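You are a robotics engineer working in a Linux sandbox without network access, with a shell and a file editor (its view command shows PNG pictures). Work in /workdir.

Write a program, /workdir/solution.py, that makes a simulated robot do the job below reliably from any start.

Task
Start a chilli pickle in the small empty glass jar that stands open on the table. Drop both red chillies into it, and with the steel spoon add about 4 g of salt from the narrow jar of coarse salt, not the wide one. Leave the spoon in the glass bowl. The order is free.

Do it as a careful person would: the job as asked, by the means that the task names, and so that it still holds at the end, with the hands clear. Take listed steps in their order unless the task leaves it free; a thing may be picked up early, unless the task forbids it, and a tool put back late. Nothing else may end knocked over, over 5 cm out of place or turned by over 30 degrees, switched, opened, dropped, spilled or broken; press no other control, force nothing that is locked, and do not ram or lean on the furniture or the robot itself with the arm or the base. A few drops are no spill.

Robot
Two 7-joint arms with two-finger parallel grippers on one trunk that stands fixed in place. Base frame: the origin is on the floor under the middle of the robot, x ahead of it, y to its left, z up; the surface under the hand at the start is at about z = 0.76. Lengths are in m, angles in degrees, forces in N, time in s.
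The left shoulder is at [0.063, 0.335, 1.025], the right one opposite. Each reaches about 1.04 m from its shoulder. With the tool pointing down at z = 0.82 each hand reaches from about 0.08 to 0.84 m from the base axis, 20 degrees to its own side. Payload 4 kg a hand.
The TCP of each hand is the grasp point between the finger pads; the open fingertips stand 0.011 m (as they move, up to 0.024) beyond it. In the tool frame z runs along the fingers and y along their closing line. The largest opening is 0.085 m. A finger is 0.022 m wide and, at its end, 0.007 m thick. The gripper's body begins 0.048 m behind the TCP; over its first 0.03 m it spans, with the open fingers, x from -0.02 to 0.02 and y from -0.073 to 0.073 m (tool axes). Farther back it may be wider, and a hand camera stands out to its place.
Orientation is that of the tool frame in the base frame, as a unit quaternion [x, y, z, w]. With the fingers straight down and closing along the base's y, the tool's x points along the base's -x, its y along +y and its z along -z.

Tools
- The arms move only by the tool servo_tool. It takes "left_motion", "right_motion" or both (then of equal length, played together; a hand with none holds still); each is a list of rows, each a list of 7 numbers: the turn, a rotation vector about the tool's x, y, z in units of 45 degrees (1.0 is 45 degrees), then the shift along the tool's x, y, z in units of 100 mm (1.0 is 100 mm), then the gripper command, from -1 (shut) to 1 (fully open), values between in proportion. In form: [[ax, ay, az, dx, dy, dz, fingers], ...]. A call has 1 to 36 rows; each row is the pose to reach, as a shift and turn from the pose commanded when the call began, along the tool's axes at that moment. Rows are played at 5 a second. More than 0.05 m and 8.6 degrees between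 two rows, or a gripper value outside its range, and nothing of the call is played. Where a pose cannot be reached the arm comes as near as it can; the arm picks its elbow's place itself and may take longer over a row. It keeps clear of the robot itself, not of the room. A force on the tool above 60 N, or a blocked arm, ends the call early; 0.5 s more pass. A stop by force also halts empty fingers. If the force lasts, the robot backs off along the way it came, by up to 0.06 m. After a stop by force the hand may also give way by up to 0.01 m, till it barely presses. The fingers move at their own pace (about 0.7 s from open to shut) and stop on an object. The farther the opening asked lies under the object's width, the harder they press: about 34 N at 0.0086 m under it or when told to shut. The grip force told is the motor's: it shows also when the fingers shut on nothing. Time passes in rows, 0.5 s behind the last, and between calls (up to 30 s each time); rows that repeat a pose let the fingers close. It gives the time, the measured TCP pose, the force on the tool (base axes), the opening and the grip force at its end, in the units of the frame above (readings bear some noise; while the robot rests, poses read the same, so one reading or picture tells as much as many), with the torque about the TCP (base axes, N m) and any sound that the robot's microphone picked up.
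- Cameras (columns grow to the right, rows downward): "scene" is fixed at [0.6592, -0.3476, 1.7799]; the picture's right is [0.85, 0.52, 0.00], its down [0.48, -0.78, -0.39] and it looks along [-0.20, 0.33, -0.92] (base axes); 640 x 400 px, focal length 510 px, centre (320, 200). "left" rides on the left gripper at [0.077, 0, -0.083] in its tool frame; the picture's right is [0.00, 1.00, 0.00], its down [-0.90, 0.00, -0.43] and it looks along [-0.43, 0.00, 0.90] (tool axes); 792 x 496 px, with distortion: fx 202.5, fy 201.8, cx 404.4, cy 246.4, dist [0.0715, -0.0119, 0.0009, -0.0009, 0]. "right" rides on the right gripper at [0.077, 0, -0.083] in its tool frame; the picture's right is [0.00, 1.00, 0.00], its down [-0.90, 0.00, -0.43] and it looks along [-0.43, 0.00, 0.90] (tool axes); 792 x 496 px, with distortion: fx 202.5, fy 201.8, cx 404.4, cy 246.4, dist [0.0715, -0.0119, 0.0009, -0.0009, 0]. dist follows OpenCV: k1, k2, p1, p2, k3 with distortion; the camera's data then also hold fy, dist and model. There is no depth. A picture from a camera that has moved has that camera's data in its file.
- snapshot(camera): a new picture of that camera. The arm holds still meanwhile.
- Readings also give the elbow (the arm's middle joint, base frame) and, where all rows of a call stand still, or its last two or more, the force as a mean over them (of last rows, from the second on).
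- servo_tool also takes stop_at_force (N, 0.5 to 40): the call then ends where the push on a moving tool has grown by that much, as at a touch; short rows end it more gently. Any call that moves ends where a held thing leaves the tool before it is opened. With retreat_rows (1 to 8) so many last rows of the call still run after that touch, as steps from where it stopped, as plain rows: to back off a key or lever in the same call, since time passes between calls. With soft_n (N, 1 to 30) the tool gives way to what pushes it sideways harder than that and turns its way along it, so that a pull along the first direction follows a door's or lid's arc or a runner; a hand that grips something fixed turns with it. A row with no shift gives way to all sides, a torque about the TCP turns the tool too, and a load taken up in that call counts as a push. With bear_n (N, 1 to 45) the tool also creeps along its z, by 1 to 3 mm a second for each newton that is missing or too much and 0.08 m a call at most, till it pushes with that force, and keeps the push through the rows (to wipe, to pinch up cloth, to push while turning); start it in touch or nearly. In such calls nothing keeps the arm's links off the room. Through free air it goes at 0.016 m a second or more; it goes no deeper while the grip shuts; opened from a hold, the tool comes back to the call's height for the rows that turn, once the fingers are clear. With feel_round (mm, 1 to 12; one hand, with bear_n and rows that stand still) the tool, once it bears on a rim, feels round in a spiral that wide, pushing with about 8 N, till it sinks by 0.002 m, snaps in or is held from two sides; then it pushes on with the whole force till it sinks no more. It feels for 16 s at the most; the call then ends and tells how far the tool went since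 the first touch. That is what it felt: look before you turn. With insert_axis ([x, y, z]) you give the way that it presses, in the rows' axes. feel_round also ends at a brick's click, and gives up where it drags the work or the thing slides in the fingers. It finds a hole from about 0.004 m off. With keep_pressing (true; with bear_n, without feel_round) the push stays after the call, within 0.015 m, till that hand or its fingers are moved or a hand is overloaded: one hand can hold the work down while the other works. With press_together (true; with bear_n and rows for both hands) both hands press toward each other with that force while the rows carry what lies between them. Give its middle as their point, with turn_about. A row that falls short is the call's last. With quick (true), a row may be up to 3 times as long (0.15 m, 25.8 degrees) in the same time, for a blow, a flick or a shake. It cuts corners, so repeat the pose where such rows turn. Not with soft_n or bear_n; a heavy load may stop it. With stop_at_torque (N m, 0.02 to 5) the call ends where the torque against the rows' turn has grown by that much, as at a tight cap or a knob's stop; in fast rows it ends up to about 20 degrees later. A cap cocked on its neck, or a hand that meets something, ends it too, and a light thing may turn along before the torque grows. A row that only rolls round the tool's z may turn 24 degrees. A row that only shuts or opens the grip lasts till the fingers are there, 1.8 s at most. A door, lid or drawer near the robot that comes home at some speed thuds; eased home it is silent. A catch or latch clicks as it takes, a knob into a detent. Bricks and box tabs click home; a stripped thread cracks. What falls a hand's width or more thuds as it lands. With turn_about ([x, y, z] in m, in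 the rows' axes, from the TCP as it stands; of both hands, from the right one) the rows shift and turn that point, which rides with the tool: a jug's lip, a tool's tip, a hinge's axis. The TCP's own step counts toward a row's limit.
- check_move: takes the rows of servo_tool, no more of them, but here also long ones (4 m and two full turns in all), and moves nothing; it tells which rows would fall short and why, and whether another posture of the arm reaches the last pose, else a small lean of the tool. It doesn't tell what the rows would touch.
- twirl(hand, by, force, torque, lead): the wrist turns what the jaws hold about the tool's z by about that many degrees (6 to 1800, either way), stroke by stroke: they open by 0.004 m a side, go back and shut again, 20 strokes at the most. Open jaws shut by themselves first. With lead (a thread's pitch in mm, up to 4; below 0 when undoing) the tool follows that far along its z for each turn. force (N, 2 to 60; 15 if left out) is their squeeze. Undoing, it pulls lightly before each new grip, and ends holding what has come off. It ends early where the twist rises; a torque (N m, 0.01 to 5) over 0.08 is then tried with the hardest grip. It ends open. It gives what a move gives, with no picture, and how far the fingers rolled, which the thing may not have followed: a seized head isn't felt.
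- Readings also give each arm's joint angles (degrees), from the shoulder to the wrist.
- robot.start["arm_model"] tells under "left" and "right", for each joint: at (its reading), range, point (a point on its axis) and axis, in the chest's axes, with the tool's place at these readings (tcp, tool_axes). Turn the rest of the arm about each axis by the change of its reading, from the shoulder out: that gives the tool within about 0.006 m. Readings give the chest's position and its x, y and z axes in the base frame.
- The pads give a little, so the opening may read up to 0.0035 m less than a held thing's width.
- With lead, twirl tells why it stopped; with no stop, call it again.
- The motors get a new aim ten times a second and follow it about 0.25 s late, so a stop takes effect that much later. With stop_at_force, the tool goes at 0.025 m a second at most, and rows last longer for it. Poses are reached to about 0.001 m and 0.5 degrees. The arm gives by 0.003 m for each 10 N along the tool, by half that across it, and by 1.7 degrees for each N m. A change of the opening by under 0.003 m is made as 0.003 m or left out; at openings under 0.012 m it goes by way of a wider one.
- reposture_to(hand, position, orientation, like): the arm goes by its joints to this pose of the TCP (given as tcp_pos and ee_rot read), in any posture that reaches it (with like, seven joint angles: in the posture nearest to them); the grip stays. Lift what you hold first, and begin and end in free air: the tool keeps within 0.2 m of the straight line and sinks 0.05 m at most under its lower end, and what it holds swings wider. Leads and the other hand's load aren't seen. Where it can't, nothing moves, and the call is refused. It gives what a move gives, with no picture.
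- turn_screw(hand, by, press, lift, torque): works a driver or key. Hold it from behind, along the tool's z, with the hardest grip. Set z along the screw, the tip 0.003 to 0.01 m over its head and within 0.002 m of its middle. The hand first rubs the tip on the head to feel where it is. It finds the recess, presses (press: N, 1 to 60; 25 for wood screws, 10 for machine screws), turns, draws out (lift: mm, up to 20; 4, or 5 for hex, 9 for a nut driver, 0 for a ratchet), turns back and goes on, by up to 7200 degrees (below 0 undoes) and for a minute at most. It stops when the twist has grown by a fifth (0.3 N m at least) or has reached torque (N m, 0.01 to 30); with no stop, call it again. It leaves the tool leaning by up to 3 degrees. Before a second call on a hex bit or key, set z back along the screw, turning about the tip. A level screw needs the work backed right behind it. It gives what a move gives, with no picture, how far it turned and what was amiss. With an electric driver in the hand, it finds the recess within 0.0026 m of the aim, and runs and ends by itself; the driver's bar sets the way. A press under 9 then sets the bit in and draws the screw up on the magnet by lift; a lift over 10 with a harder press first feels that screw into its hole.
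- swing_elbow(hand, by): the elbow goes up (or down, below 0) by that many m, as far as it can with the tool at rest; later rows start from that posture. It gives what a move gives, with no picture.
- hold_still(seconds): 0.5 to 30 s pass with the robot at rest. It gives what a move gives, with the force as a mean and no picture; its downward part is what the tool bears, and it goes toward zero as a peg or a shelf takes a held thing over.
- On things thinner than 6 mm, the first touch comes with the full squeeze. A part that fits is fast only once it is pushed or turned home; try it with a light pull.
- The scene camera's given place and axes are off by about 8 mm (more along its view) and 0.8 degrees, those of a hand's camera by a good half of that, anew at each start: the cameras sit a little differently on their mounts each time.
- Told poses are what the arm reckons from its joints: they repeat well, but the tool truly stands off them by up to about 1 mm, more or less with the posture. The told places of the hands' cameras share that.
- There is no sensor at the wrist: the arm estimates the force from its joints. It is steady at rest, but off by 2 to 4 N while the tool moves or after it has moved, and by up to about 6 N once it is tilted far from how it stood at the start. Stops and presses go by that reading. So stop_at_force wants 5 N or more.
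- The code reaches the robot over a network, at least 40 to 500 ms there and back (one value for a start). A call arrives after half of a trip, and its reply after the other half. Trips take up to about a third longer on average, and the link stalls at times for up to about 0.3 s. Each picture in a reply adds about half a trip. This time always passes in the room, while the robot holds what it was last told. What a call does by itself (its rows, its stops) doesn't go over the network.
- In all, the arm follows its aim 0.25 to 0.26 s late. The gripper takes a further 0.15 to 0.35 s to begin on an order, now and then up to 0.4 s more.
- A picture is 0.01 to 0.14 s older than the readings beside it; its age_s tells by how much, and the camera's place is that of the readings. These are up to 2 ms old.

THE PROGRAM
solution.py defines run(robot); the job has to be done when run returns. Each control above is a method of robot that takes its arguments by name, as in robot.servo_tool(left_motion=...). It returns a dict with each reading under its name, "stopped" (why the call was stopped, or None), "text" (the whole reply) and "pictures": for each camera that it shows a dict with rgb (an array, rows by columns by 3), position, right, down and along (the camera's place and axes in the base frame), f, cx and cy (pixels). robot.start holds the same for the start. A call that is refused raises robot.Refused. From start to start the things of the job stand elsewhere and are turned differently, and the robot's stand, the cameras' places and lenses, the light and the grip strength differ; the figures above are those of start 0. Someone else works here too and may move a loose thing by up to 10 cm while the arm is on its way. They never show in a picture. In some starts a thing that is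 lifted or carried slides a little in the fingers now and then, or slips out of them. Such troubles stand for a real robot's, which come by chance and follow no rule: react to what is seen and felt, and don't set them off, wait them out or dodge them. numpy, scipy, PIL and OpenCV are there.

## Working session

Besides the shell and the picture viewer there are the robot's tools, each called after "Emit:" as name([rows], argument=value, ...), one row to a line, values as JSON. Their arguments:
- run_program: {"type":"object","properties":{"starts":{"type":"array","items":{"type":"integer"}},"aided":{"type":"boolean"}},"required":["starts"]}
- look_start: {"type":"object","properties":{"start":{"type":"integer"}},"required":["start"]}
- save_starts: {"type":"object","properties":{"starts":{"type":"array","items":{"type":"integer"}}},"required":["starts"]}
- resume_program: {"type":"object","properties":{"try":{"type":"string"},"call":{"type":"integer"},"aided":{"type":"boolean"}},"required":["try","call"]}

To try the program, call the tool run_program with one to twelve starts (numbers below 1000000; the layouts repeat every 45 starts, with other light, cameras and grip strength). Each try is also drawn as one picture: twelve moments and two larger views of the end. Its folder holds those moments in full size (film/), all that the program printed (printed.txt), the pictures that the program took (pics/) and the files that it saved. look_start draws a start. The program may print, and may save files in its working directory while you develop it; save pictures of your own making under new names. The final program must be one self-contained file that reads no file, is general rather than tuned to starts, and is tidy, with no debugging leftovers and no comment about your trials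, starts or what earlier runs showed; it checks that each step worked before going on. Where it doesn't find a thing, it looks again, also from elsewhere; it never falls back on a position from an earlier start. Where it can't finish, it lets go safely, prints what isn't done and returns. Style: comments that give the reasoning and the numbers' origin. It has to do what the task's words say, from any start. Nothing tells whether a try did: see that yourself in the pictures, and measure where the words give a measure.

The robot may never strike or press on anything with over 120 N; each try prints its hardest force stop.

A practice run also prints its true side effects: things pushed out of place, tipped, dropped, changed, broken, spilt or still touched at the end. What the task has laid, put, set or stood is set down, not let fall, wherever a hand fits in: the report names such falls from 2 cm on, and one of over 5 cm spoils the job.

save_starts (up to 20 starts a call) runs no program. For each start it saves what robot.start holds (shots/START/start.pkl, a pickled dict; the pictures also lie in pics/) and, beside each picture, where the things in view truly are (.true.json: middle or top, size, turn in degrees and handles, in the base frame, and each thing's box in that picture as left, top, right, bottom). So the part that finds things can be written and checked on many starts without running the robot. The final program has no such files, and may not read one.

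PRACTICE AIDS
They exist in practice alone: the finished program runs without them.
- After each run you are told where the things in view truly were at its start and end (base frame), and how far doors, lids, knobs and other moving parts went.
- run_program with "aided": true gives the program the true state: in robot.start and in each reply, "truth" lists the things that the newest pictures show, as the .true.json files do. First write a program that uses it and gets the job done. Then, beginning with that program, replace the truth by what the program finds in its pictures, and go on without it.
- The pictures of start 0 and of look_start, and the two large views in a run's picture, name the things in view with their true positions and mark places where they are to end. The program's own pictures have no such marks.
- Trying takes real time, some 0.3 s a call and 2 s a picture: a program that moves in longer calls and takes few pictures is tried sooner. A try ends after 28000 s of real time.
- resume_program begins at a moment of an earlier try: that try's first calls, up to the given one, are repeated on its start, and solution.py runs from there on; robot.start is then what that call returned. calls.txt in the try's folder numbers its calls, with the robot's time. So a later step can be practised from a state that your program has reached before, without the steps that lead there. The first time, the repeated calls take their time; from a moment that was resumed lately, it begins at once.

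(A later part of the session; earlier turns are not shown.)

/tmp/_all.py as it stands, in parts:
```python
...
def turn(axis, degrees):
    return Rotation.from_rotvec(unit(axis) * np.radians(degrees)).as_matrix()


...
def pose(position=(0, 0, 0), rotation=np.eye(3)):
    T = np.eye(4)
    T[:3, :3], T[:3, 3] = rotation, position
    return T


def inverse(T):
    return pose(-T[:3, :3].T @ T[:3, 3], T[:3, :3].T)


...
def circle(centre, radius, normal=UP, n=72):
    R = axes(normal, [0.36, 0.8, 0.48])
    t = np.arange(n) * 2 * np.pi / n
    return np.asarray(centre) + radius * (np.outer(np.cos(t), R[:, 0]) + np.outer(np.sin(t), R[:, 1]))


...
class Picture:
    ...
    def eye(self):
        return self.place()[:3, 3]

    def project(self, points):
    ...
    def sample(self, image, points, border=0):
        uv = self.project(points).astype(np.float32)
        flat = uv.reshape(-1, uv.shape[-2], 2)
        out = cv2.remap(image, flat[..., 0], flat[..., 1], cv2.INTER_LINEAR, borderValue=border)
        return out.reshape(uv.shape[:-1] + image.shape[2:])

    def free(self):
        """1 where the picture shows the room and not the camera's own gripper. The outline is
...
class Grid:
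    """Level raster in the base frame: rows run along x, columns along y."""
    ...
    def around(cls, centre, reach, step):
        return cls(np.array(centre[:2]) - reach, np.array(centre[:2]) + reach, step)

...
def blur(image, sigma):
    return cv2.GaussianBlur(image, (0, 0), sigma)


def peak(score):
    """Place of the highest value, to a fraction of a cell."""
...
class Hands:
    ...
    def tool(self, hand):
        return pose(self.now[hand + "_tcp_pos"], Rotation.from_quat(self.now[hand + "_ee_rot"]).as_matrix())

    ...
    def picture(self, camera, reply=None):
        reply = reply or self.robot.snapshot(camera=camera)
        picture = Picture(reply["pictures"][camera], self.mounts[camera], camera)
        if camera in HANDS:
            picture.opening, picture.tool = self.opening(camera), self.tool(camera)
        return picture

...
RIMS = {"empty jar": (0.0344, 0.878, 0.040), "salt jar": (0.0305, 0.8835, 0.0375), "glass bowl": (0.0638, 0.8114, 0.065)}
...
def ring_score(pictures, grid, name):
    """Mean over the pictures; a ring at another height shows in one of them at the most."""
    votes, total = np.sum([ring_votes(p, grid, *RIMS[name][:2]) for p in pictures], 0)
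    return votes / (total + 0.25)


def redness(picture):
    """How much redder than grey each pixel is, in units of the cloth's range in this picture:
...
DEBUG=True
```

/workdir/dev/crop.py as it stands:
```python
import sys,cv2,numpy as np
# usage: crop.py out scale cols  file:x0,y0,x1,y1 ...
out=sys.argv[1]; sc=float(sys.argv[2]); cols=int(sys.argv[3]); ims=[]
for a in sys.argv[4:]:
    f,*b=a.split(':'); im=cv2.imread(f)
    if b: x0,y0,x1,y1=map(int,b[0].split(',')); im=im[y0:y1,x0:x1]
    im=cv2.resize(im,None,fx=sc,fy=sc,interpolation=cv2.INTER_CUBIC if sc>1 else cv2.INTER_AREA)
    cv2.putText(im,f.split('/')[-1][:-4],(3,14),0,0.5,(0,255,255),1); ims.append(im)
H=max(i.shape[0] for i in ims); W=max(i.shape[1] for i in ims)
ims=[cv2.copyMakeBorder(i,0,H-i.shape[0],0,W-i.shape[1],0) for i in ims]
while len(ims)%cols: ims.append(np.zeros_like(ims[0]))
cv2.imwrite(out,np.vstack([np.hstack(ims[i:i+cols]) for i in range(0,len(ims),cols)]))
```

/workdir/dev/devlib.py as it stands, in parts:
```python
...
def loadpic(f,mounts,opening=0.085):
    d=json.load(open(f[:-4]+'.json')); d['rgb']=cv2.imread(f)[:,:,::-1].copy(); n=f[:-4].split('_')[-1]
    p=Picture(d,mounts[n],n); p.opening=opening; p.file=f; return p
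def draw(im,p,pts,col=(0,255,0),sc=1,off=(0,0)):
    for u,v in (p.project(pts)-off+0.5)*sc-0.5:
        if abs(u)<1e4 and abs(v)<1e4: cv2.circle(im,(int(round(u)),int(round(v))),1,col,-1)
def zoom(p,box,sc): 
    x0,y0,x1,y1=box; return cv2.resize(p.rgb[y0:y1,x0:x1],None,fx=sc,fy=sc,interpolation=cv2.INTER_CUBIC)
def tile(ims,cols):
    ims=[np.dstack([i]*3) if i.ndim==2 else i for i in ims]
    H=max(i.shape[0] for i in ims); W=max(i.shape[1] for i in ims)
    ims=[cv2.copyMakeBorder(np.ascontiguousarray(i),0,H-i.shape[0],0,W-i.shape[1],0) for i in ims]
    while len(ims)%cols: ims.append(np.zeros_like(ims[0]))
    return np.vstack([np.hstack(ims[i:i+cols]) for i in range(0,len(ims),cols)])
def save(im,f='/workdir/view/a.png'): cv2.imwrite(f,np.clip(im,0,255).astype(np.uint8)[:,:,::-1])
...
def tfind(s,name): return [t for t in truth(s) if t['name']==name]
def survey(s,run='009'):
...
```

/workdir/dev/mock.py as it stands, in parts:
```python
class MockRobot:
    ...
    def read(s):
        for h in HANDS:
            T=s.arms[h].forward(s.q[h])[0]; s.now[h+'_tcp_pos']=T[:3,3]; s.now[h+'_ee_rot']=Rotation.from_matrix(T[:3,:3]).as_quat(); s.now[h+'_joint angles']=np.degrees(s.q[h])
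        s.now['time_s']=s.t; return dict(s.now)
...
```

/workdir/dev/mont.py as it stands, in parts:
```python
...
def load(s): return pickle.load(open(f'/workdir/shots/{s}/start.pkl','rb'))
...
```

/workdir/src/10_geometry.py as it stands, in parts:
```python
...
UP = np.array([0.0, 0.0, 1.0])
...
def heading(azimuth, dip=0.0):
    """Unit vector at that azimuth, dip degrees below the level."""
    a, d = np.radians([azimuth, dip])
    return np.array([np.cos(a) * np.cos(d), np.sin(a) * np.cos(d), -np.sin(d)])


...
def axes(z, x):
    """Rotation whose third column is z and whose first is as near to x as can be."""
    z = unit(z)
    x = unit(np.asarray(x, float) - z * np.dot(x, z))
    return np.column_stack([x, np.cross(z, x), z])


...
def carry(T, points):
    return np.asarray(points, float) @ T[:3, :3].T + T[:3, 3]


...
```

```bash
cd /workdir && cat > src/45_spoon.py <<'E'


# The spoon's frame: origin at the handle's end, z along the handle, x toward the hollow side.
# Rows: distance from the end, half width, height over the handle's plane.
SPOON = np.array([[0, 0, 0], [2, 3, 0], [5, 4.5, 0], [10, 5.7, 0], [18, 6.5, 0], [35, 6.5, 0], [70, 5.8, 0], [85, 4.2, 0],
                  [98, 3, -1.5], [108, 4, -4], [115, 10, -4], [125, 16, -4], [138, 18.5, -4], [152, 16, -4], [163, 10, -4],
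                  [168, 0, -4]]) / 1000
SPOON_SLOPE = 24.4          # of the handle, when the spoon leans on the glass bowl's rim
SPOON_OVERHANG = 0.0605     # how far the handle then sticks out beyond that rim


def spoon_outline(first, last):
    """Points on the edge of that stretch of the spoon, and the directions out of it."""
    ring = np.vstack([SPOON[:, ::-1], (SPOON[:, ::-1] * [1, -1, 1])[::-1]])
    run = np.concatenate([[0], np.cumsum(np.linalg.norm(np.diff(ring, axis=0), axis=1))])
    at = np.arange(0.001, run[-1], 0.0035)
    edge, ahead = (np.column_stack([np.interp(at + d, run, c) for c in ring.T]) for d in (0, 0.001))
    out = np.cross(ahead - edge, [1, 0, 0])
    keep = (first <= edge[:, 2]) & (edge[:, 2] <= last)
    return edge[keep], (out / np.linalg.norm(out, axis=1, keepdims=True))[keep]


def steel_features(picture):
    """Redness, log brightness, and whether the gripper is in the way."""
    return np.dstack([blur(redness(picture), 0.6), blur(np.log(picture.rgb[..., 0].astype(np.float32) + 8), 0.6),
                      picture.free().astype(np.float32)])


def outline_score(pictures, features, poses, outline, spread=0.0):
    """How well a steel shape fits at each pose, up to 1: grey inside, and either redder outside or
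    a step in brightness. Steel mirrors the room, so it may be the darker or the lighter side."""
    edge, out = outline
    score, count = np.zeros((2, len(poses)))
    for p, feature in zip(pictures, features):
        reach = max(spread, 1.1 * np.linalg.norm(poses[0, :3, 3] - p.eye) / p.focal[0])
        inner, outer = (p.sample(feature, (edge + d * out) @ poses[:, :3, :3].transpose(0, 2, 1) + poses[:, None, :3, 3])
                        for d in (-min(reach, 0.003), reach))
        seen = (inner[..., 2] * outer[..., 2] > 0.99) * min(1, 0.002 / reach + spread / 0.004)
        grey = np.clip((0.55 - inner[..., 0]) / 0.4, 0, 1)
        step = np.tanh((outer[..., 0] - inner[..., 0]) / 0.4) + np.tanh(np.abs(outer[..., 1] - inner[..., 1]) / 0.5)
        score += np.mean(seen * grey * step / 2, 1)
        count += np.mean(seen, 1)
    return score / (count + 0.15)


def climb(score, start, spread, rounds=6, tries=160):
    """Best parameters near start, by sampling ever closer round the best ones so far."""
    random = np.random.default_rng(0)
    best, spread = np.array(start, float), np.array(spread, float)
    for _ in range(rounds):
        trials = np.vstack([best, best + spread * random.standard_normal((tries, len(best)))])
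        top = trials[np.argsort(-score(trials))[:tries // 12]]
        best, spread = top[:4].mean(0), 0.3 * spread + 0.8 * top.std(0)
    return best, float(score(best[None])[0])


def spoon_poses(x):
    """Poses from rows of: the handle's end (3), the azimuth it points to, its slope."""
    turns = Rotation.from_euler("ZY", np.column_stack([x[:, 3] + 180, x[:, 4]]), degrees=True).as_matrix()
    poses = np.tile(np.eye(4), (len(x), 1, 1))
    poses[:, :3, :3], poses[:, :3, 3] = turns @ axes([1, 0, 0], UP), x[:, :3]
    return poses


def leaning(bowl, x):
    """Poses of a spoon that leans in the bowl, from rows of: the azimuth where it lies on the rim,
    its skew from that radius, how far it sticks out, its slope, its lift off the rim."""
    radius = RIMS["glass bowl"][0]
    rim = np.array([bowl[0], bowl[1], 0.8145]) + radius * heading(x[:, 0], 0 * x[:, 0]).T + np.outer(x[:, 4], UP)
    end = rim + x[:, 2:3] * heading(x[:, 0] + x[:, 1], -x[:, 3]).T
    return spoon_poses(np.column_stack([end, x[:, 0] + x[:, 1], x[:, 3]]))


def find_leaning_spoon(pictures, bowl):
    features = [steel_features(p) for p in pictures]
    handle, whole = spoon_outline(0, 0.075), spoon_outline(0, 0.125)
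    guesses = np.array(list(itertools.product(range(0, 360, 3), range(-30, 31, 5), (0.05, 0.06, 0.07), [SPOON_SLOPE], [0])))
    guess = guesses[np.argmax(outline_score(pictures, features, leaning(bowl, guesses), handle, 0.003))]
    usual, range_of = np.array([SPOON_OVERHANG, SPOON_SLOPE, 0]), np.array([0.02, 3, 0.002])

    def score(x):
        return (outline_score(pictures, features, leaning(bowl, x), whole)
                - 0.01 * np.sum(((x[:, 2:] - usual) / range_of) ** 2, 1))

    best, fit = climb(score, guess, [1.5, 3, 0.005, 1, 0.0007])
    if DEBUG: print('   spoon', best.round(4), round(fit, 2))
    return leaning(bowl, best[None])[0], fit
E
python3 - <<'E'
s=open('/workdir/src/10_geometry.py').read()
s=s.replace("a, d = np.radians([azimuth, dip])","a, d = np.radians(azimuth), np.radians(dip)")
open('/workdir/src/10_geometry.py','w').write(s)
E
cat > /tmp/t.py <<'E'
exec(open('/workdir/dev/devlib.py').read())
ims=[]
def show(p,T):
    c=p.project(carry(T,[0,0,0.08])).astype(int); box=(max(0,c[0]-75),max(0,c[1]-75),c[0]+75,c[1]+75)
    im=zoom(p,box,3); draw(im,p,carry(T,spoon_outline(0,1)[0]),sc=3,off=box[:2]); ims.append(im)
for s in (1,3,4,5,6,18):
    pics=survey(s); b=ring=np.array(tfind(s,'glass bowl')[0]['centre']); g=Grid.around(b,0.09,0.001); b=g.at(peak(ring_score(pics,g,'glass bowl'))[0],0)
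    t=time.time(); T,f=find_leaning_spoon(pics,b); print(s,(T[:3,3]-b).round(4),time.time()-t)
    if s in(1,5): show(pics[2],T); show(pics[4],T); show(pics[5],T)
m=pickle.load(open('/workdir/dev/mount2.pkl','rb'))
pics=[loadpic('/workdir/runs/006_start2/pics/'+f+'.png',m,0.035) for f in ('011_left','019_right')]
for q in (pics,pics[:1],pics[1:]):
    T,f=find_leaning_spoon(q,np.array([0.638,0.108])); print(T[:3,3].round(4))
    if len(q)==2: show(pics[0],T); show(pics[1],T)
save(tile(ims,4))
E
python3 /tmp/t.py
```

```text
   spoon [6.84110e+00 6.49860e+00 5.82000e-02 2.47883e+01 1.30000e-03] 0.48
1 [0.1148 0.0198 0.8402] 0.3064713478088379
   spoon [6.69640e+00 6.34680e+00 5.87000e-02 2.43168e+01 1.30000e-03] 0.53
3 [0.1155 0.0195 0.84  ] 0.25638389587402344
   spoon [6.41240e+00 6.63560e+00 5.69000e-02 2.41429e+01 1.10000e-03] 0.48
4 [0.114  0.0188 0.8389] 0.25665879249572754
   spoon [6.84190e+00 6.81470e+00 5.87000e-02 2.43158e+01 1.40000e-03] 0.49
5 [0.1153 0.0202 0.8401] 0.23874521255493164
   spoon [6.92330e+00 6.13970e+00 5.81000e-02 2.41969e+01 1.30000e-03] 0.57
6 [0.1149 0.0197 0.8396] 0.2507641315460205
   spoon [5.08961e+01 6.62720e+00 5.90000e-02 2.41918e+01 9.00000e-04] 0.48
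18 [0.0691 0.0949 0.8396] 0.27274417877197266
   spoon [2.164263e+02 7.366200e+00 6.030000e-02 2.513100e+01 9.000000e-04] 0.45
[0.5473 0.0323 0.841 ]
   spoon [2.162221e+02 7.456000e+00 6.030000e-02 2.552460e+01 8.000000e-04] 0.49
[0.5472 0.0327 0.8413]
   spoon [2.166157e+02 7.250900e+00 6.020000e-02 2.472780e+01 1.500000e-03] 0.36
[0.5473 0.032  0.8412]
```

View /workdir/view/a.png

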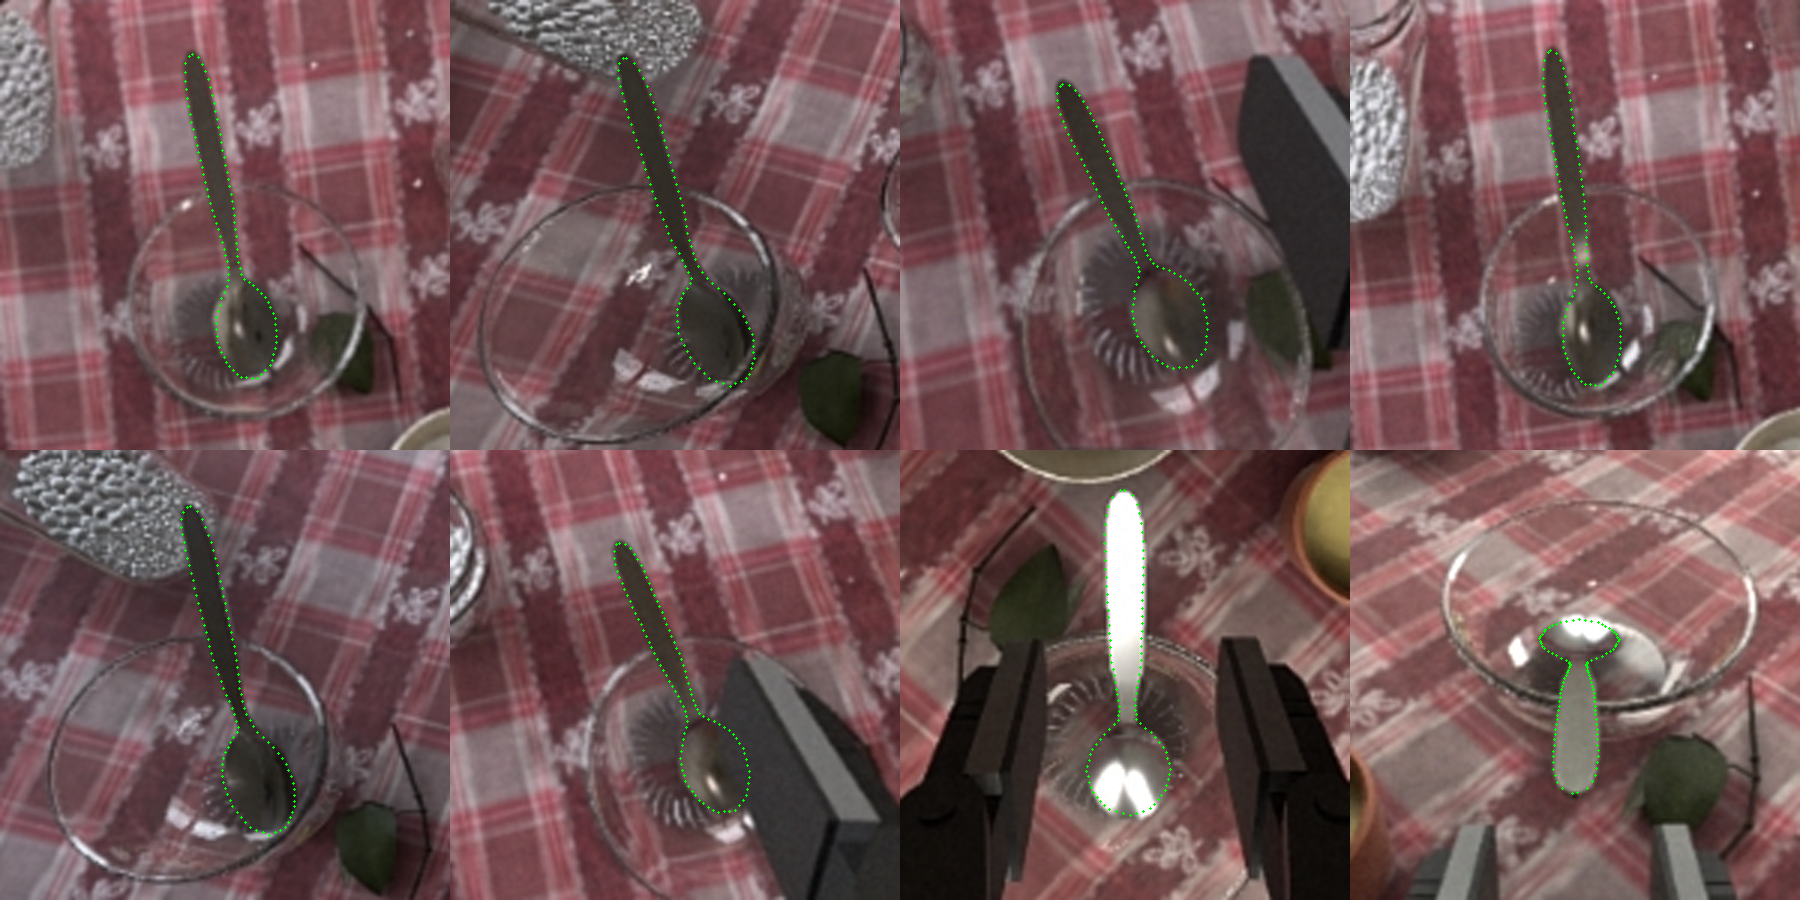

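```bash
cd /workdir
python3 - <<'E'
s=open('/workdir/src/45_spoon.py').read()
s=s.replace("0.8145]","0.8157]").replace("SPOON_OVERHANG = 0.0605","SPOON_OVERHANG = 0.0585")
s+='''

def held_spoon_poses(x):
    """Poses in the tool frame from rows of: the handle's end (3), pitch and yaw. The flat pads
    leave the spoon free to slide and pitch, and little else."""
    poses = np.tile(np.eye(4), (len(x), 1, 1))
    poses[:, :3, :3], poses[:, :3, 3] = Rotation.from_euler("YX", x[:, 3:], degrees=True).as_matrix(), x[:, :3]
    return poses


def fit_held_spoon(pictures, tools, guess):
    """The spoon's pose in the hand, from pictures that have the tool at these poses. The handle's
    end lies between the fingers, where the outline cannot be told from them, so it counts alone."""
    features = [steel_features(p) for p in pictures]
    outline = spoon_outline(0.05, 1)
    usual = np.array([*guess[:3, 3], np.degrees(np.arctan2(guess[0, 2], guess[2, 2])), 0])

    def score(x, spread=0.0):
        fits = [outline_score([p], [f], T @ held_spoon_poses(x), outline, spread) for p, f, T in zip(pictures, features, tools)]
        return np.mean(fits, 0) - 0.005 * np.sum(((x - usual) / [0.003, 0.001, 0.004, 8, 1]) ** 2, 1)

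    trials = usual + np.array([[0, 0, z, pitch, 0] for z in (-0.006, 0, 0.006) for pitch in np.arange(-20, 20.1, 0.5)])
    best, fit = climb(score, trials[np.argmax(score(trials, 0.002))], [0.0015, 0.0005, 0.003, 1, 0.4])
    if DEBUG: print('   held spoon', best.round(4), round(fit, 2))
    return held_spoon_poses(best[None])[0], fit
'''
open('/workdir/src/45_spoon.py','w').write(s)
E
cat > src/47_jar.py <<'E'


# The salt jar's frame: origin in the middle of its mouth, z up its axis.
JAR_HEIGHT = 0.1225
# Edges that show from close by, as (radius, depth under the rim): both sides of the rim, the shoulder.
JAR_EDGES = ((0.0315, 0.0), (0.028, 0.0), (0.0375, 0.0265))


def held_jar_poses(x):
    """Poses in the tool frame from rows of: the mouth (3) and the axis' lean back toward the hand."""
    poses = np.tile(np.eye(4), (len(x), 1, 1))
    poses[:, :3, :3] = Rotation.from_euler("Y", x[:, 3], degrees=True).as_matrix() @ axes([1, 0, 0], [0, 0, 1])
    poses[:, :3, 3] = x[:, :3]
    return poses
E
python3 dev/crop.py view/a.png 2 2 runs/008_start2/pics/{041_left,046_left}.png:200,0,620,380 runs/006_start2/pics/{029_left,033_left}.png:200,0,620,380; cat runs/008_start2/printed.txt | cut -c1-220 | head -12; head -50 runs/008_start2/calls.txt | tail -25
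```

```text
salt jar in hand [ 9.1  0.8 -1.4] tilt 0 yaw 39.0 toolpitch 22.2 t 74.6 0.0739 [-0.7, 1.6, -6.7]
pivot 22.0
 83.8 left [0.6177, 0.1474, 0.9717] [93.4, 86.4, 84.0, 117.6, -32.6, -3.2, 19.2] 0.0739 28.1 [-1.8, 2.7, -8.4]
 83.8 right [0.6204, -0.1403, 1.0526] [-9.9, 47.6, 2.3, 76.5, 107.2, -91.9, -53.9] 0.0125 28.8 [-4.8, 2.8, -4.2]
salt jar in hand [ 8.7  0.9 -1. ] tilt 75 yaw 19.0 toolpitch 5.3 t 83.8 0.0739 [-1.8, 2.7, -8.4]
 89.9 right [0.6207, -0.016, 1.0345] [7.5, 42.2, 5.3, 75.8, 112.1, -75.0, -65.8] 0.0125 28.4 [-2.3, -0.1, -0.9]
 92.5 right [0.6206, 0.0049, 1.0285] [9.3, 42.9, 4.9, 75.8, 111.3, -72.9, -66.0] 0.0125 28.4 [-4.4, -0.1, -0.1]
 96.2 right [0.6213, -0.0193, 0.9944] [-2.9, 56.9, -5.4, 81.8, 95.8, -82.7, -41.4] 0.0125 29.1 [-1.3, 3.5, -1.9]
 98.9 right [0.621, -0.0649, 0.9992] [-6.8, 56.4, -4.2, 81.5, 98.7, -86.6, -42.0] 0.0125 29.2 [-3.4, 4.0, -3.7]
short right 0.0052 110.0 None pproached as far as the arm can: row 20 (row 20: joint 7 at its end (1 is at the shoulder); short by 0.001 m and 5.0 degrees)
right joints allow a turn about the tool's z of: [0.0, -350.0]
chest position: [0.0002, 0.0002, 1.0247]
19 61.2 s snapshot
20 63.7 s servo_tool
21 64.9 s servo_tool
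22 66.8 s servo_tool
23 68.9 s servo_tool
24 69.3 s snapshot
25 71.7 s servo_tool
26 72.1 s snapshot
27 74.6 s servo_tool
28 75.0 s snapshot
29 76.7 s servo_tool
30 79.9 s servo_tool
31 83.8 s servo_tool
32 84.2 s snapshot
33 85.5 s servo_tool
34 89.9 s servo_tool
35 90.3 s snapshot
36 92.5 s servo_tool
37 93.0 s snapshot
38 96.2 s servo_tool
39 96.6 s snapshot
40 98.9 s servo_tool
41 99.2 s snapshot
42 99.8 s snapshot
43 105.0 s servo_tool
```

View /workdir/view/a.png

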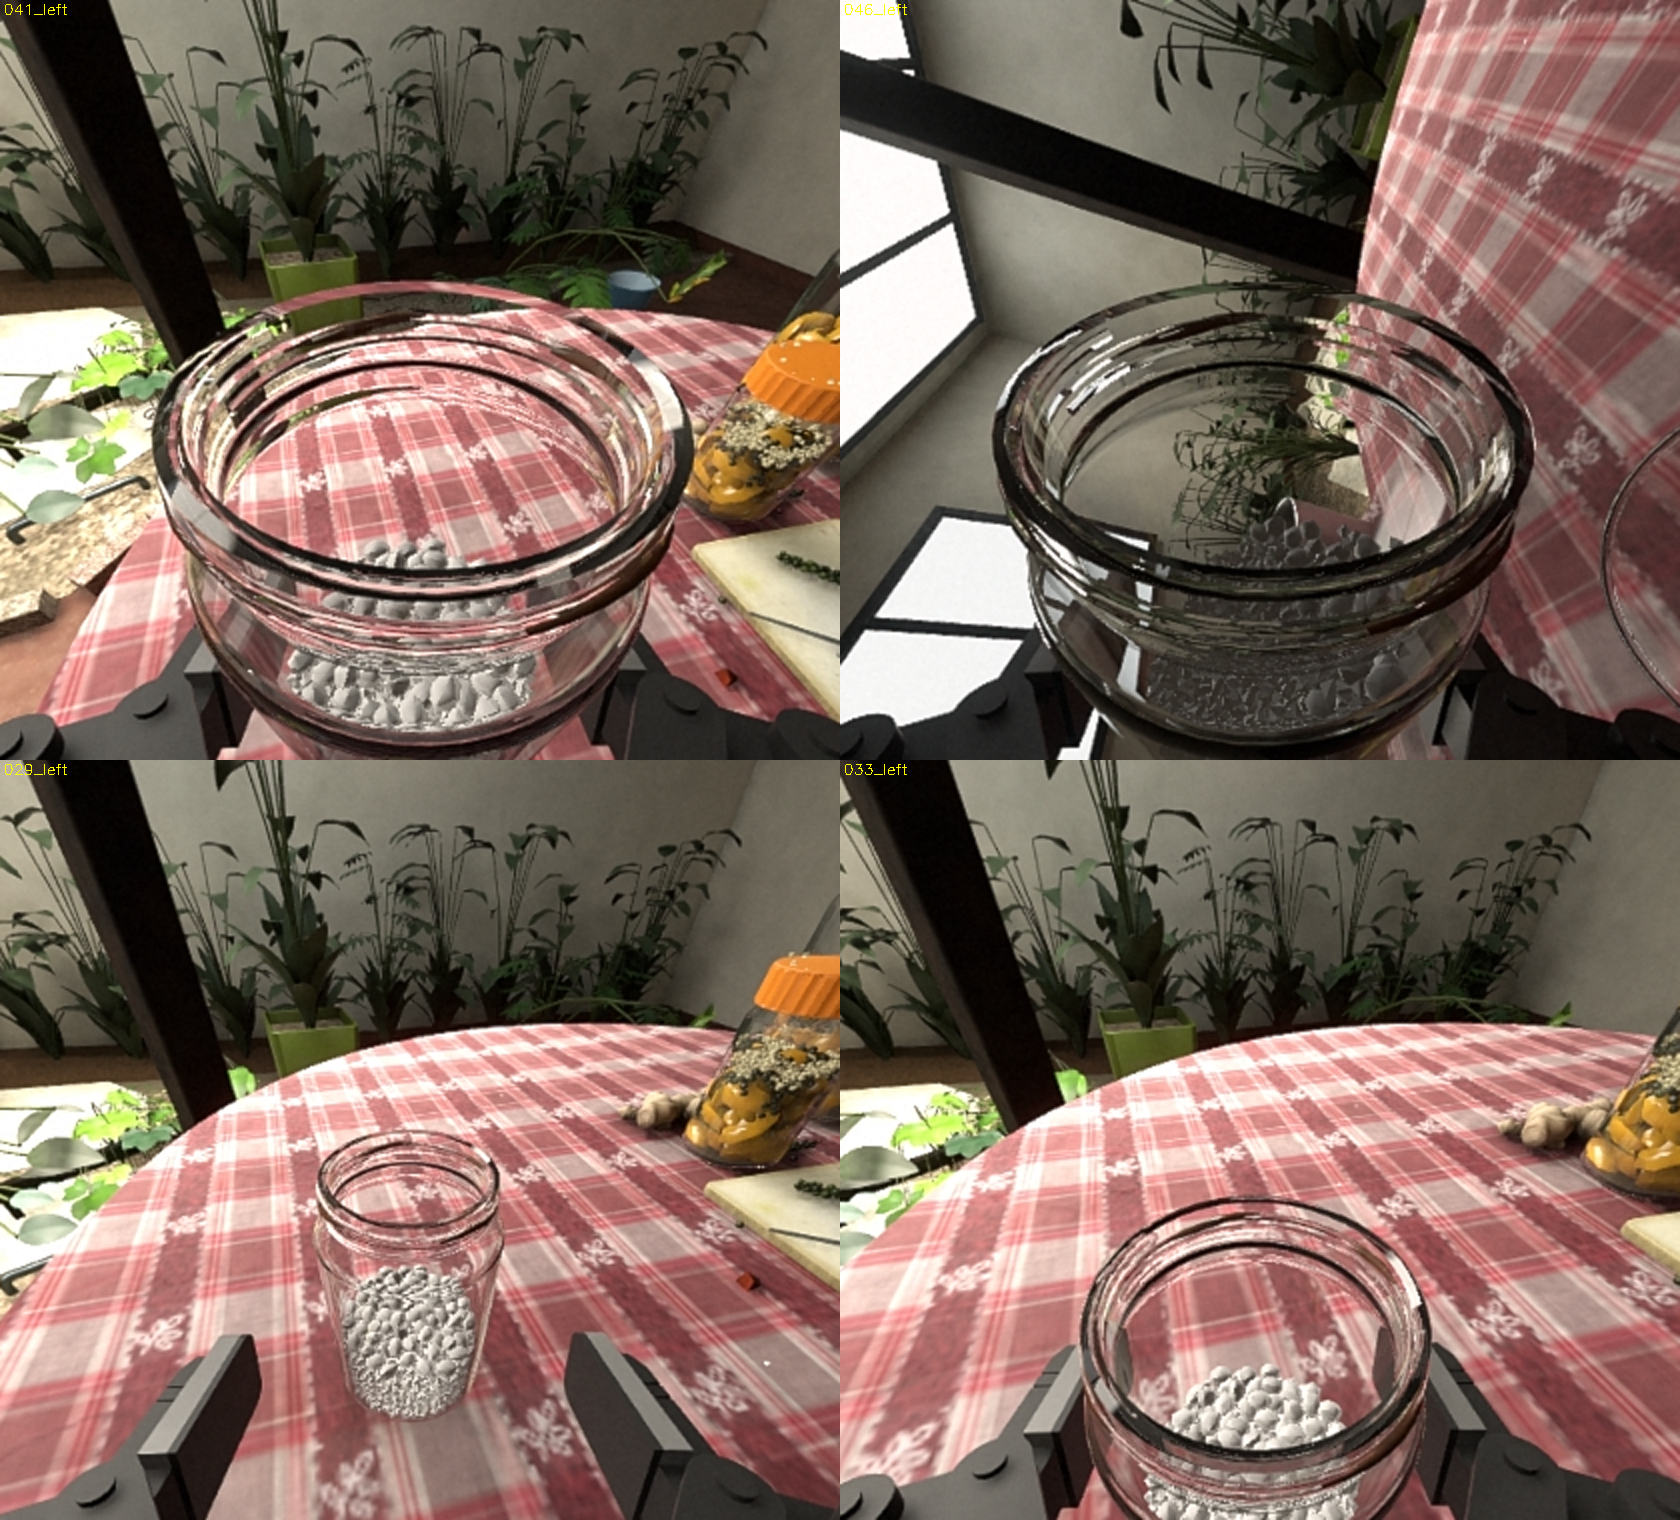

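```bash
cd /workdir && cat >> src/47_jar.py <<'E'


def slopes(picture, sigma):
    grey = blur(np.log(picture.rgb.astype(np.float32).mean(2) + 10), sigma)
    return np.dstack([cv2.Sobel(grey, cv2.CV_32F, a, b, scale=sigma / 8) for a, b in ((1, 0), (0, 1))])


def edge_score(picture, slope, poses, edges):
    """How well circles round the poses' z lie on edges that run their way, up to 1."""
    rings = np.array([circle((0, 0, -depth), radius, n=60) for radius, depth in edges])
    points = rings @ poses[:, None, :3, :3].swapaxes(-1, -2) + poses[:, None, None, :3, 3]
    pixels = picture.project(points)
    run = np.roll(pixels, 1, 2) - np.roll(pixels, -1, 2)
    run /= np.linalg.norm(run, axis=-1, keepdims=True) + 1e-9
    g = picture.sample(slope, points)
    across, along = np.abs(g[..., 0] * run[..., 1] - g[..., 1] * run[..., 0]), np.abs(np.sum(g * run, -1))
    return np.tanh((across - 2 * along) / 0.12).mean((1, 2))


def fit_held_jar(picture, guess):
    """The jar's pose in the hand, from that hand's own picture."""
    usual = np.array([*guess[:3, 3], np.degrees(np.arctan2(-guess[2, 2], guess[0, 2]))])
    wide, fine = slopes(picture, 2.0), slopes(picture, 1.0)
    # It turns about the pads, which lie at the TCP, and slides along its axis.
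    trials = []
    for lean, down, out in itertools.product(np.arange(-15, 15.1, 1), np.arange(-0.02, 0.0121, 0.002), (-0.002, 0, 0.002)):
        mouth = turn([0, 1, 0], lean) @ (guess[:3, 3] + down * guess[:3, 2] + out * guess[:3, 0])
        trials.append([*mouth, usual[3] + lean])
    trials = np.array(trials)
    coarse = edge_score(picture, wide, picture.tool @ held_jar_poses(trials), JAR_EDGES)
    fits = [climb(lambda x: edge_score(picture, fine, picture.tool @ held_jar_poses(x), JAR_EDGES),
                  start, [0.001, 0.001, 0.001, 1], tries=96) for start in [usual, *trials[np.argsort(-coarse)[:3]]]]
    best, fit = max(fits, key=lambda found: found[1])
    if DEBUG: print('   held jar', best.round(4), round(fit, 2), [round(f, 2) for _, f in fits])
    return held_jar_poses(best[None])[0], fit
E
cat > /tmp/t.py <<'E'
exec(open('/workdir/dev/devlib.py').read())
m=pickle.load(open('/workdir/dev/mount2.pkl','rb'))
CAM=pose([0.077,0,-0.083],np.array([[0,1,0],[-0.9018,0,-0.4321],[-0.4321,0,0.9018]]).T)
ims=[]; acc=0
R=np.arange(0.022,0.042,0.0002); D=np.arange(-0.003,0.04,0.0003)
for f,c,lean in [('008_start2/pics/041_left',(0.0091,0.0008,-0.0014),22),('008_start2/pics/046_left',(0.0087,0.0009,-0.001),22),('008_start2/pics/058_left',(0.0087,0.0009,-0.001),22),('006_start2/pics/033_left',(-0.023,0,0.0074),18),('006_start2/pics/035_left',(-0.023,0,0.0074),18),('007_start2/pics/034_left',(0.0091,0.0008,-0.0014),22)]:
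    p=loadpic('/workdir/runs/'+f+'.png',m,0.074); p.tool=p.told@inverse(CAM)
    a=np.array([np.cos(np.radians(lean)),0,-np.sin(np.radians(lean))]); G=held_jar_poses(np.array([[*(c+a*0.0613),lean]]))[0]; print(G[:3,3].round(4),G[:3,2].round(2),a.round(2))
    t=time.time(); J,fit=fit_held_jar(p,G); print(time.time()-t)
    im=zoom(p,(230,100,580,420),1.8)
    for r,d in JAR_EDGES: draw(im,p,carry(p.tool@J,circle((0,0,-d),r)),sc=1.8,off=(230,100))
    ims.append(im); sl=slopes(p,1.0)
    acc=acc+np.array([[edge_score(p,sl,(p.tool@J)[None],[(r,d)])[0] for r in R[::2]] for d in D[::2]])/6
save(tile(ims,3))
mx=ndimage.maximum_filter(acc,3)
for i,j in sorted(zip(*np.nonzero((acc==mx)&(acc>0.25))),key=lambda k:-acc[k])[:15]: print(round(R[::2][j],4),round(D[::2][i],4),acc[i,j].round(2))
E
python3 /tmp/t.py
```

```text
[ 0.0659  0.0008 -0.0244] [ 0.93  0.   -0.37] [ 0.93  0.   -0.37]
   held jar [ 6.52000e-02  4.00000e-04 -2.57000e-02  2.55509e+01] 0.45 [0.45, 0.41, 0.45, 0.43]
0.16572880744934082
[ 0.0655  0.0009 -0.024 ] [ 0.93  0.   -0.37] [ 0.93  0.   -0.37]
   held jar [ 5.41000e-02  4.00000e-04 -1.17000e-02  1.66941e+01] 0.38 [0.38, 0.33, 0.38, 0.36]
0.13200688362121582
[ 0.0655  0.0009 -0.024 ] [ 0.93  0.   -0.37] [ 0.93  0.   -0.37]
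   held jar [ 6.64000e-02  8.00000e-04 -2.50000e-02  2.27435e+01] 0.34 [0.25, 0.33, 0.34, 0.33]
0.11930131912231445
[ 0.0353  0.     -0.0115] [ 0.95  0.   -0.31] [ 0.95  0.   -0.31]
   held jar [ 3.56000e-02  1.00000e-04 -1.30000e-02  2.00714e+01] 0.61 [0.61, 0.61, 0.61, 0.61]
0.12320399284362793
[ 0.0353  0.     -0.0115] [ 0.95  0.   -0.31] [ 0.95  0.   -0.31]
   held jar [ 3.03000e-02  1.00000e-04 -1.43000e-02  2.20181e+01] 0.64 [0.53, 0.63, 0.64, 0.63]
0.1276717185974121
[ 0.0659  0.0008 -0.0244] [ 0.93  0.   -0.37] [ 0.93  0.   -0.37]
   held jar [ 5.48000e-02  9.00000e-04 -1.34000e-02  1.52017e+01] 0.45 [0.43, 0.45, 0.42, 0.4]
0.12306857109069824
0.0312 -0.0 0.62
0.028 -0.0 0.54
0.03 -0.0006 0.51
0.032 0.0018 0.5
0.0332 0.0024 0.43
0.028 -0.0018 0.42
0.0296 0.0138 0.3
0.0288 0.0132 0.28
0.0292 0.0048 0.28
0.0296 0.0162 0.27
0.0272 0.0036 0.26
0.0304 0.0144 0.26
0.0256 0.0102 0.25
```

View /workdir/view/a.png

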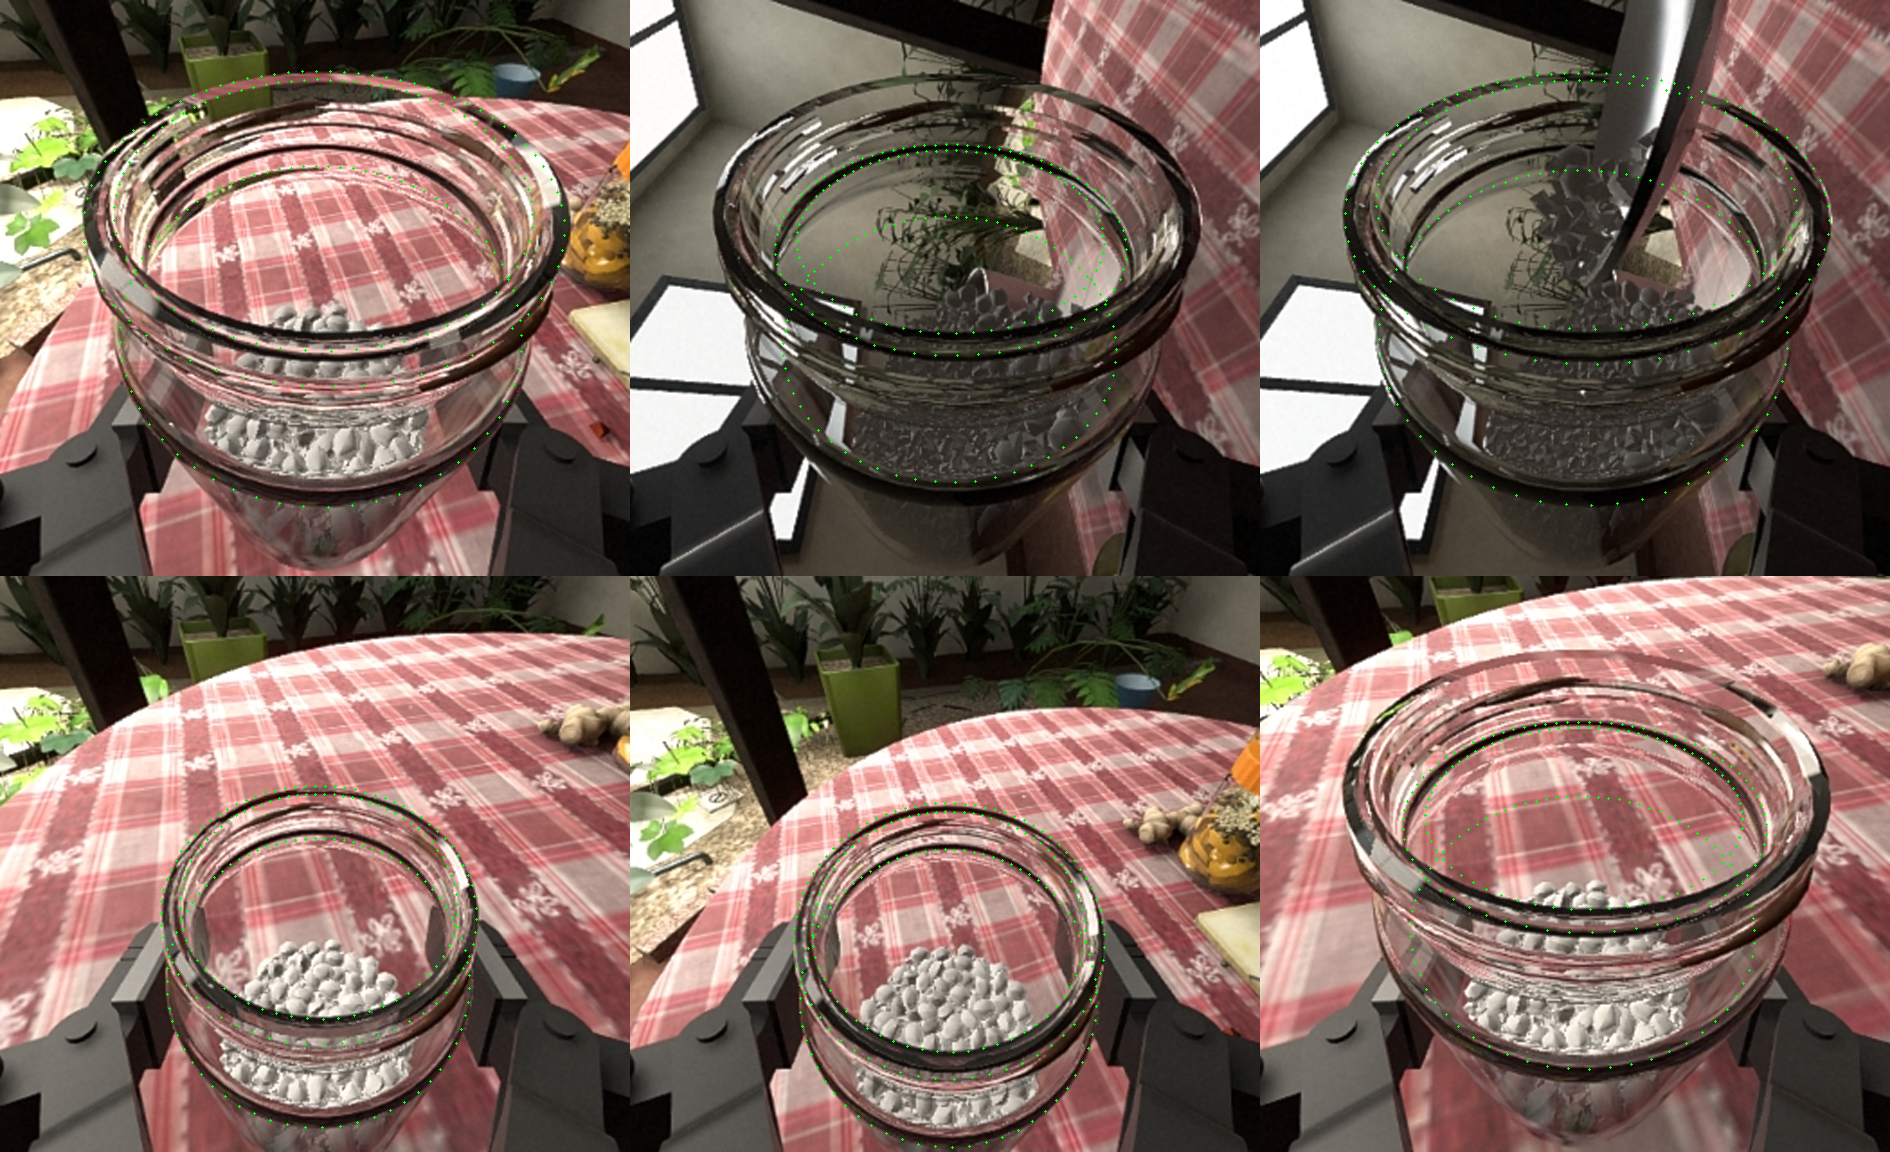

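```bash
cd /workdir && cat > /tmp/t.py <<'E'
exec(open('/workdir/dev/devlib.py').read())
m=pickle.load(open('/workdir/dev/mount2.pkl','rb'))
CAM=pose([0.077,0,-0.083],np.array([[0,1,0],[-0.9018,0,-0.4321],[-0.4321,0,0.9018]]).T)
ims=[]; acc=0
R=np.arange(0.022,0.042,0.0001); D=np.arange(-0.003,0.045,0.0001)
L=[('008_start2/pics/041_left',(0.0091,0.0008,-0.0014),22),('008_start2/pics/046_left',(0.0087,0.0009,-0.001),22),('008_start2/pics/058_left',(0.0087,0.0009,-0.001),22),('006_start2/pics/033_left',(-0.023,0,0.0074),18),('007_start2/pics/034_left',(0.0091,0.0008,-0.0014),22),('007_start2/pics/036_left',(0.0091,0.0008,-0.0014),22)]
out=[]
for f,c,lean in L:
    p=loadpic('/workdir/runs/'+f+'.png',m,0.074); p.tool=p.told@inverse(CAM)
    a=np.array([np.cos(np.radians(lean)),0,-np.sin(np.radians(lean))]); x0=[*(c+a*0.0613),lean]
    sl=slopes(p,1.0)
    x,fit=climb(lambda x: edge_score(p,sl,p.tool@held_jar_poses(x),((0.0313,0),(0.028,0))),x0,[.0007,.0007,.0007,.7],tries=300); print(x.round(4),fit)
    J=p.tool@held_jar_poses(x[None])[0]
    g=np.log(p.rgb.astype(np.float32).mean(2)+10); g=np.clip(blur(g,1.2)-blur(g,5),-.5,.5)
    maps=[]
    for a0 in (0,60,120,180):
        t=np.radians(np.concatenate([a0+np.arange(-25,26,5),-a0+np.arange(-25,26,5)]))
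        P=np.stack(np.broadcast_arrays(R[None,:,None]*np.cos(t),R[None,:,None]*np.sin(t),-D[:,None,None]),-1)
        maps.append(p.sample(g,carry(J,P)).mean(-1))
    acc=acc+np.array(maps)/len(L)
for a in list(acc)+[acc.mean(0)*1.5]:
    im=np.dstack([128+a*400]*3); im[30::50,::4]=(0,255,0); im[::4,30::50]=(0,255,0); ims.append(cv2.resize(im,None,fx=1.8,fy=1.8))
save(tile(ims,5))
E
python3 /tmp/t.py
```

```text
[ 6.66000e-02  7.00000e-04 -2.57000e-02  2.18348e+01] 0.6387976422967545Traceback (most recent call last):
  File "/tmp/t.py", line 19, in <module>
    maps.append(p.sample(g,carry(J,P)).mean(-1))
                ~~~~~~~~^^^^^^^^^^^^^^
  File "/tmp/_all.py", line 143, in sample
    out = cv2.remap(image, flat[..., 0], flat[..., 1], cv2.INTER_LINEAR, borderValue=border)
cv2.error: OpenCV(4.12.0) /io/opencv/modules/imgproc/src/imgwarp.cpp:1713: error: (-215:Assertion failed) dst.cols < SHRT_MAX && dst.rows < SHRT_MAX && src.cols < SHRT_MAX && src.rows < SHRT_MAX in function 'remap'
```

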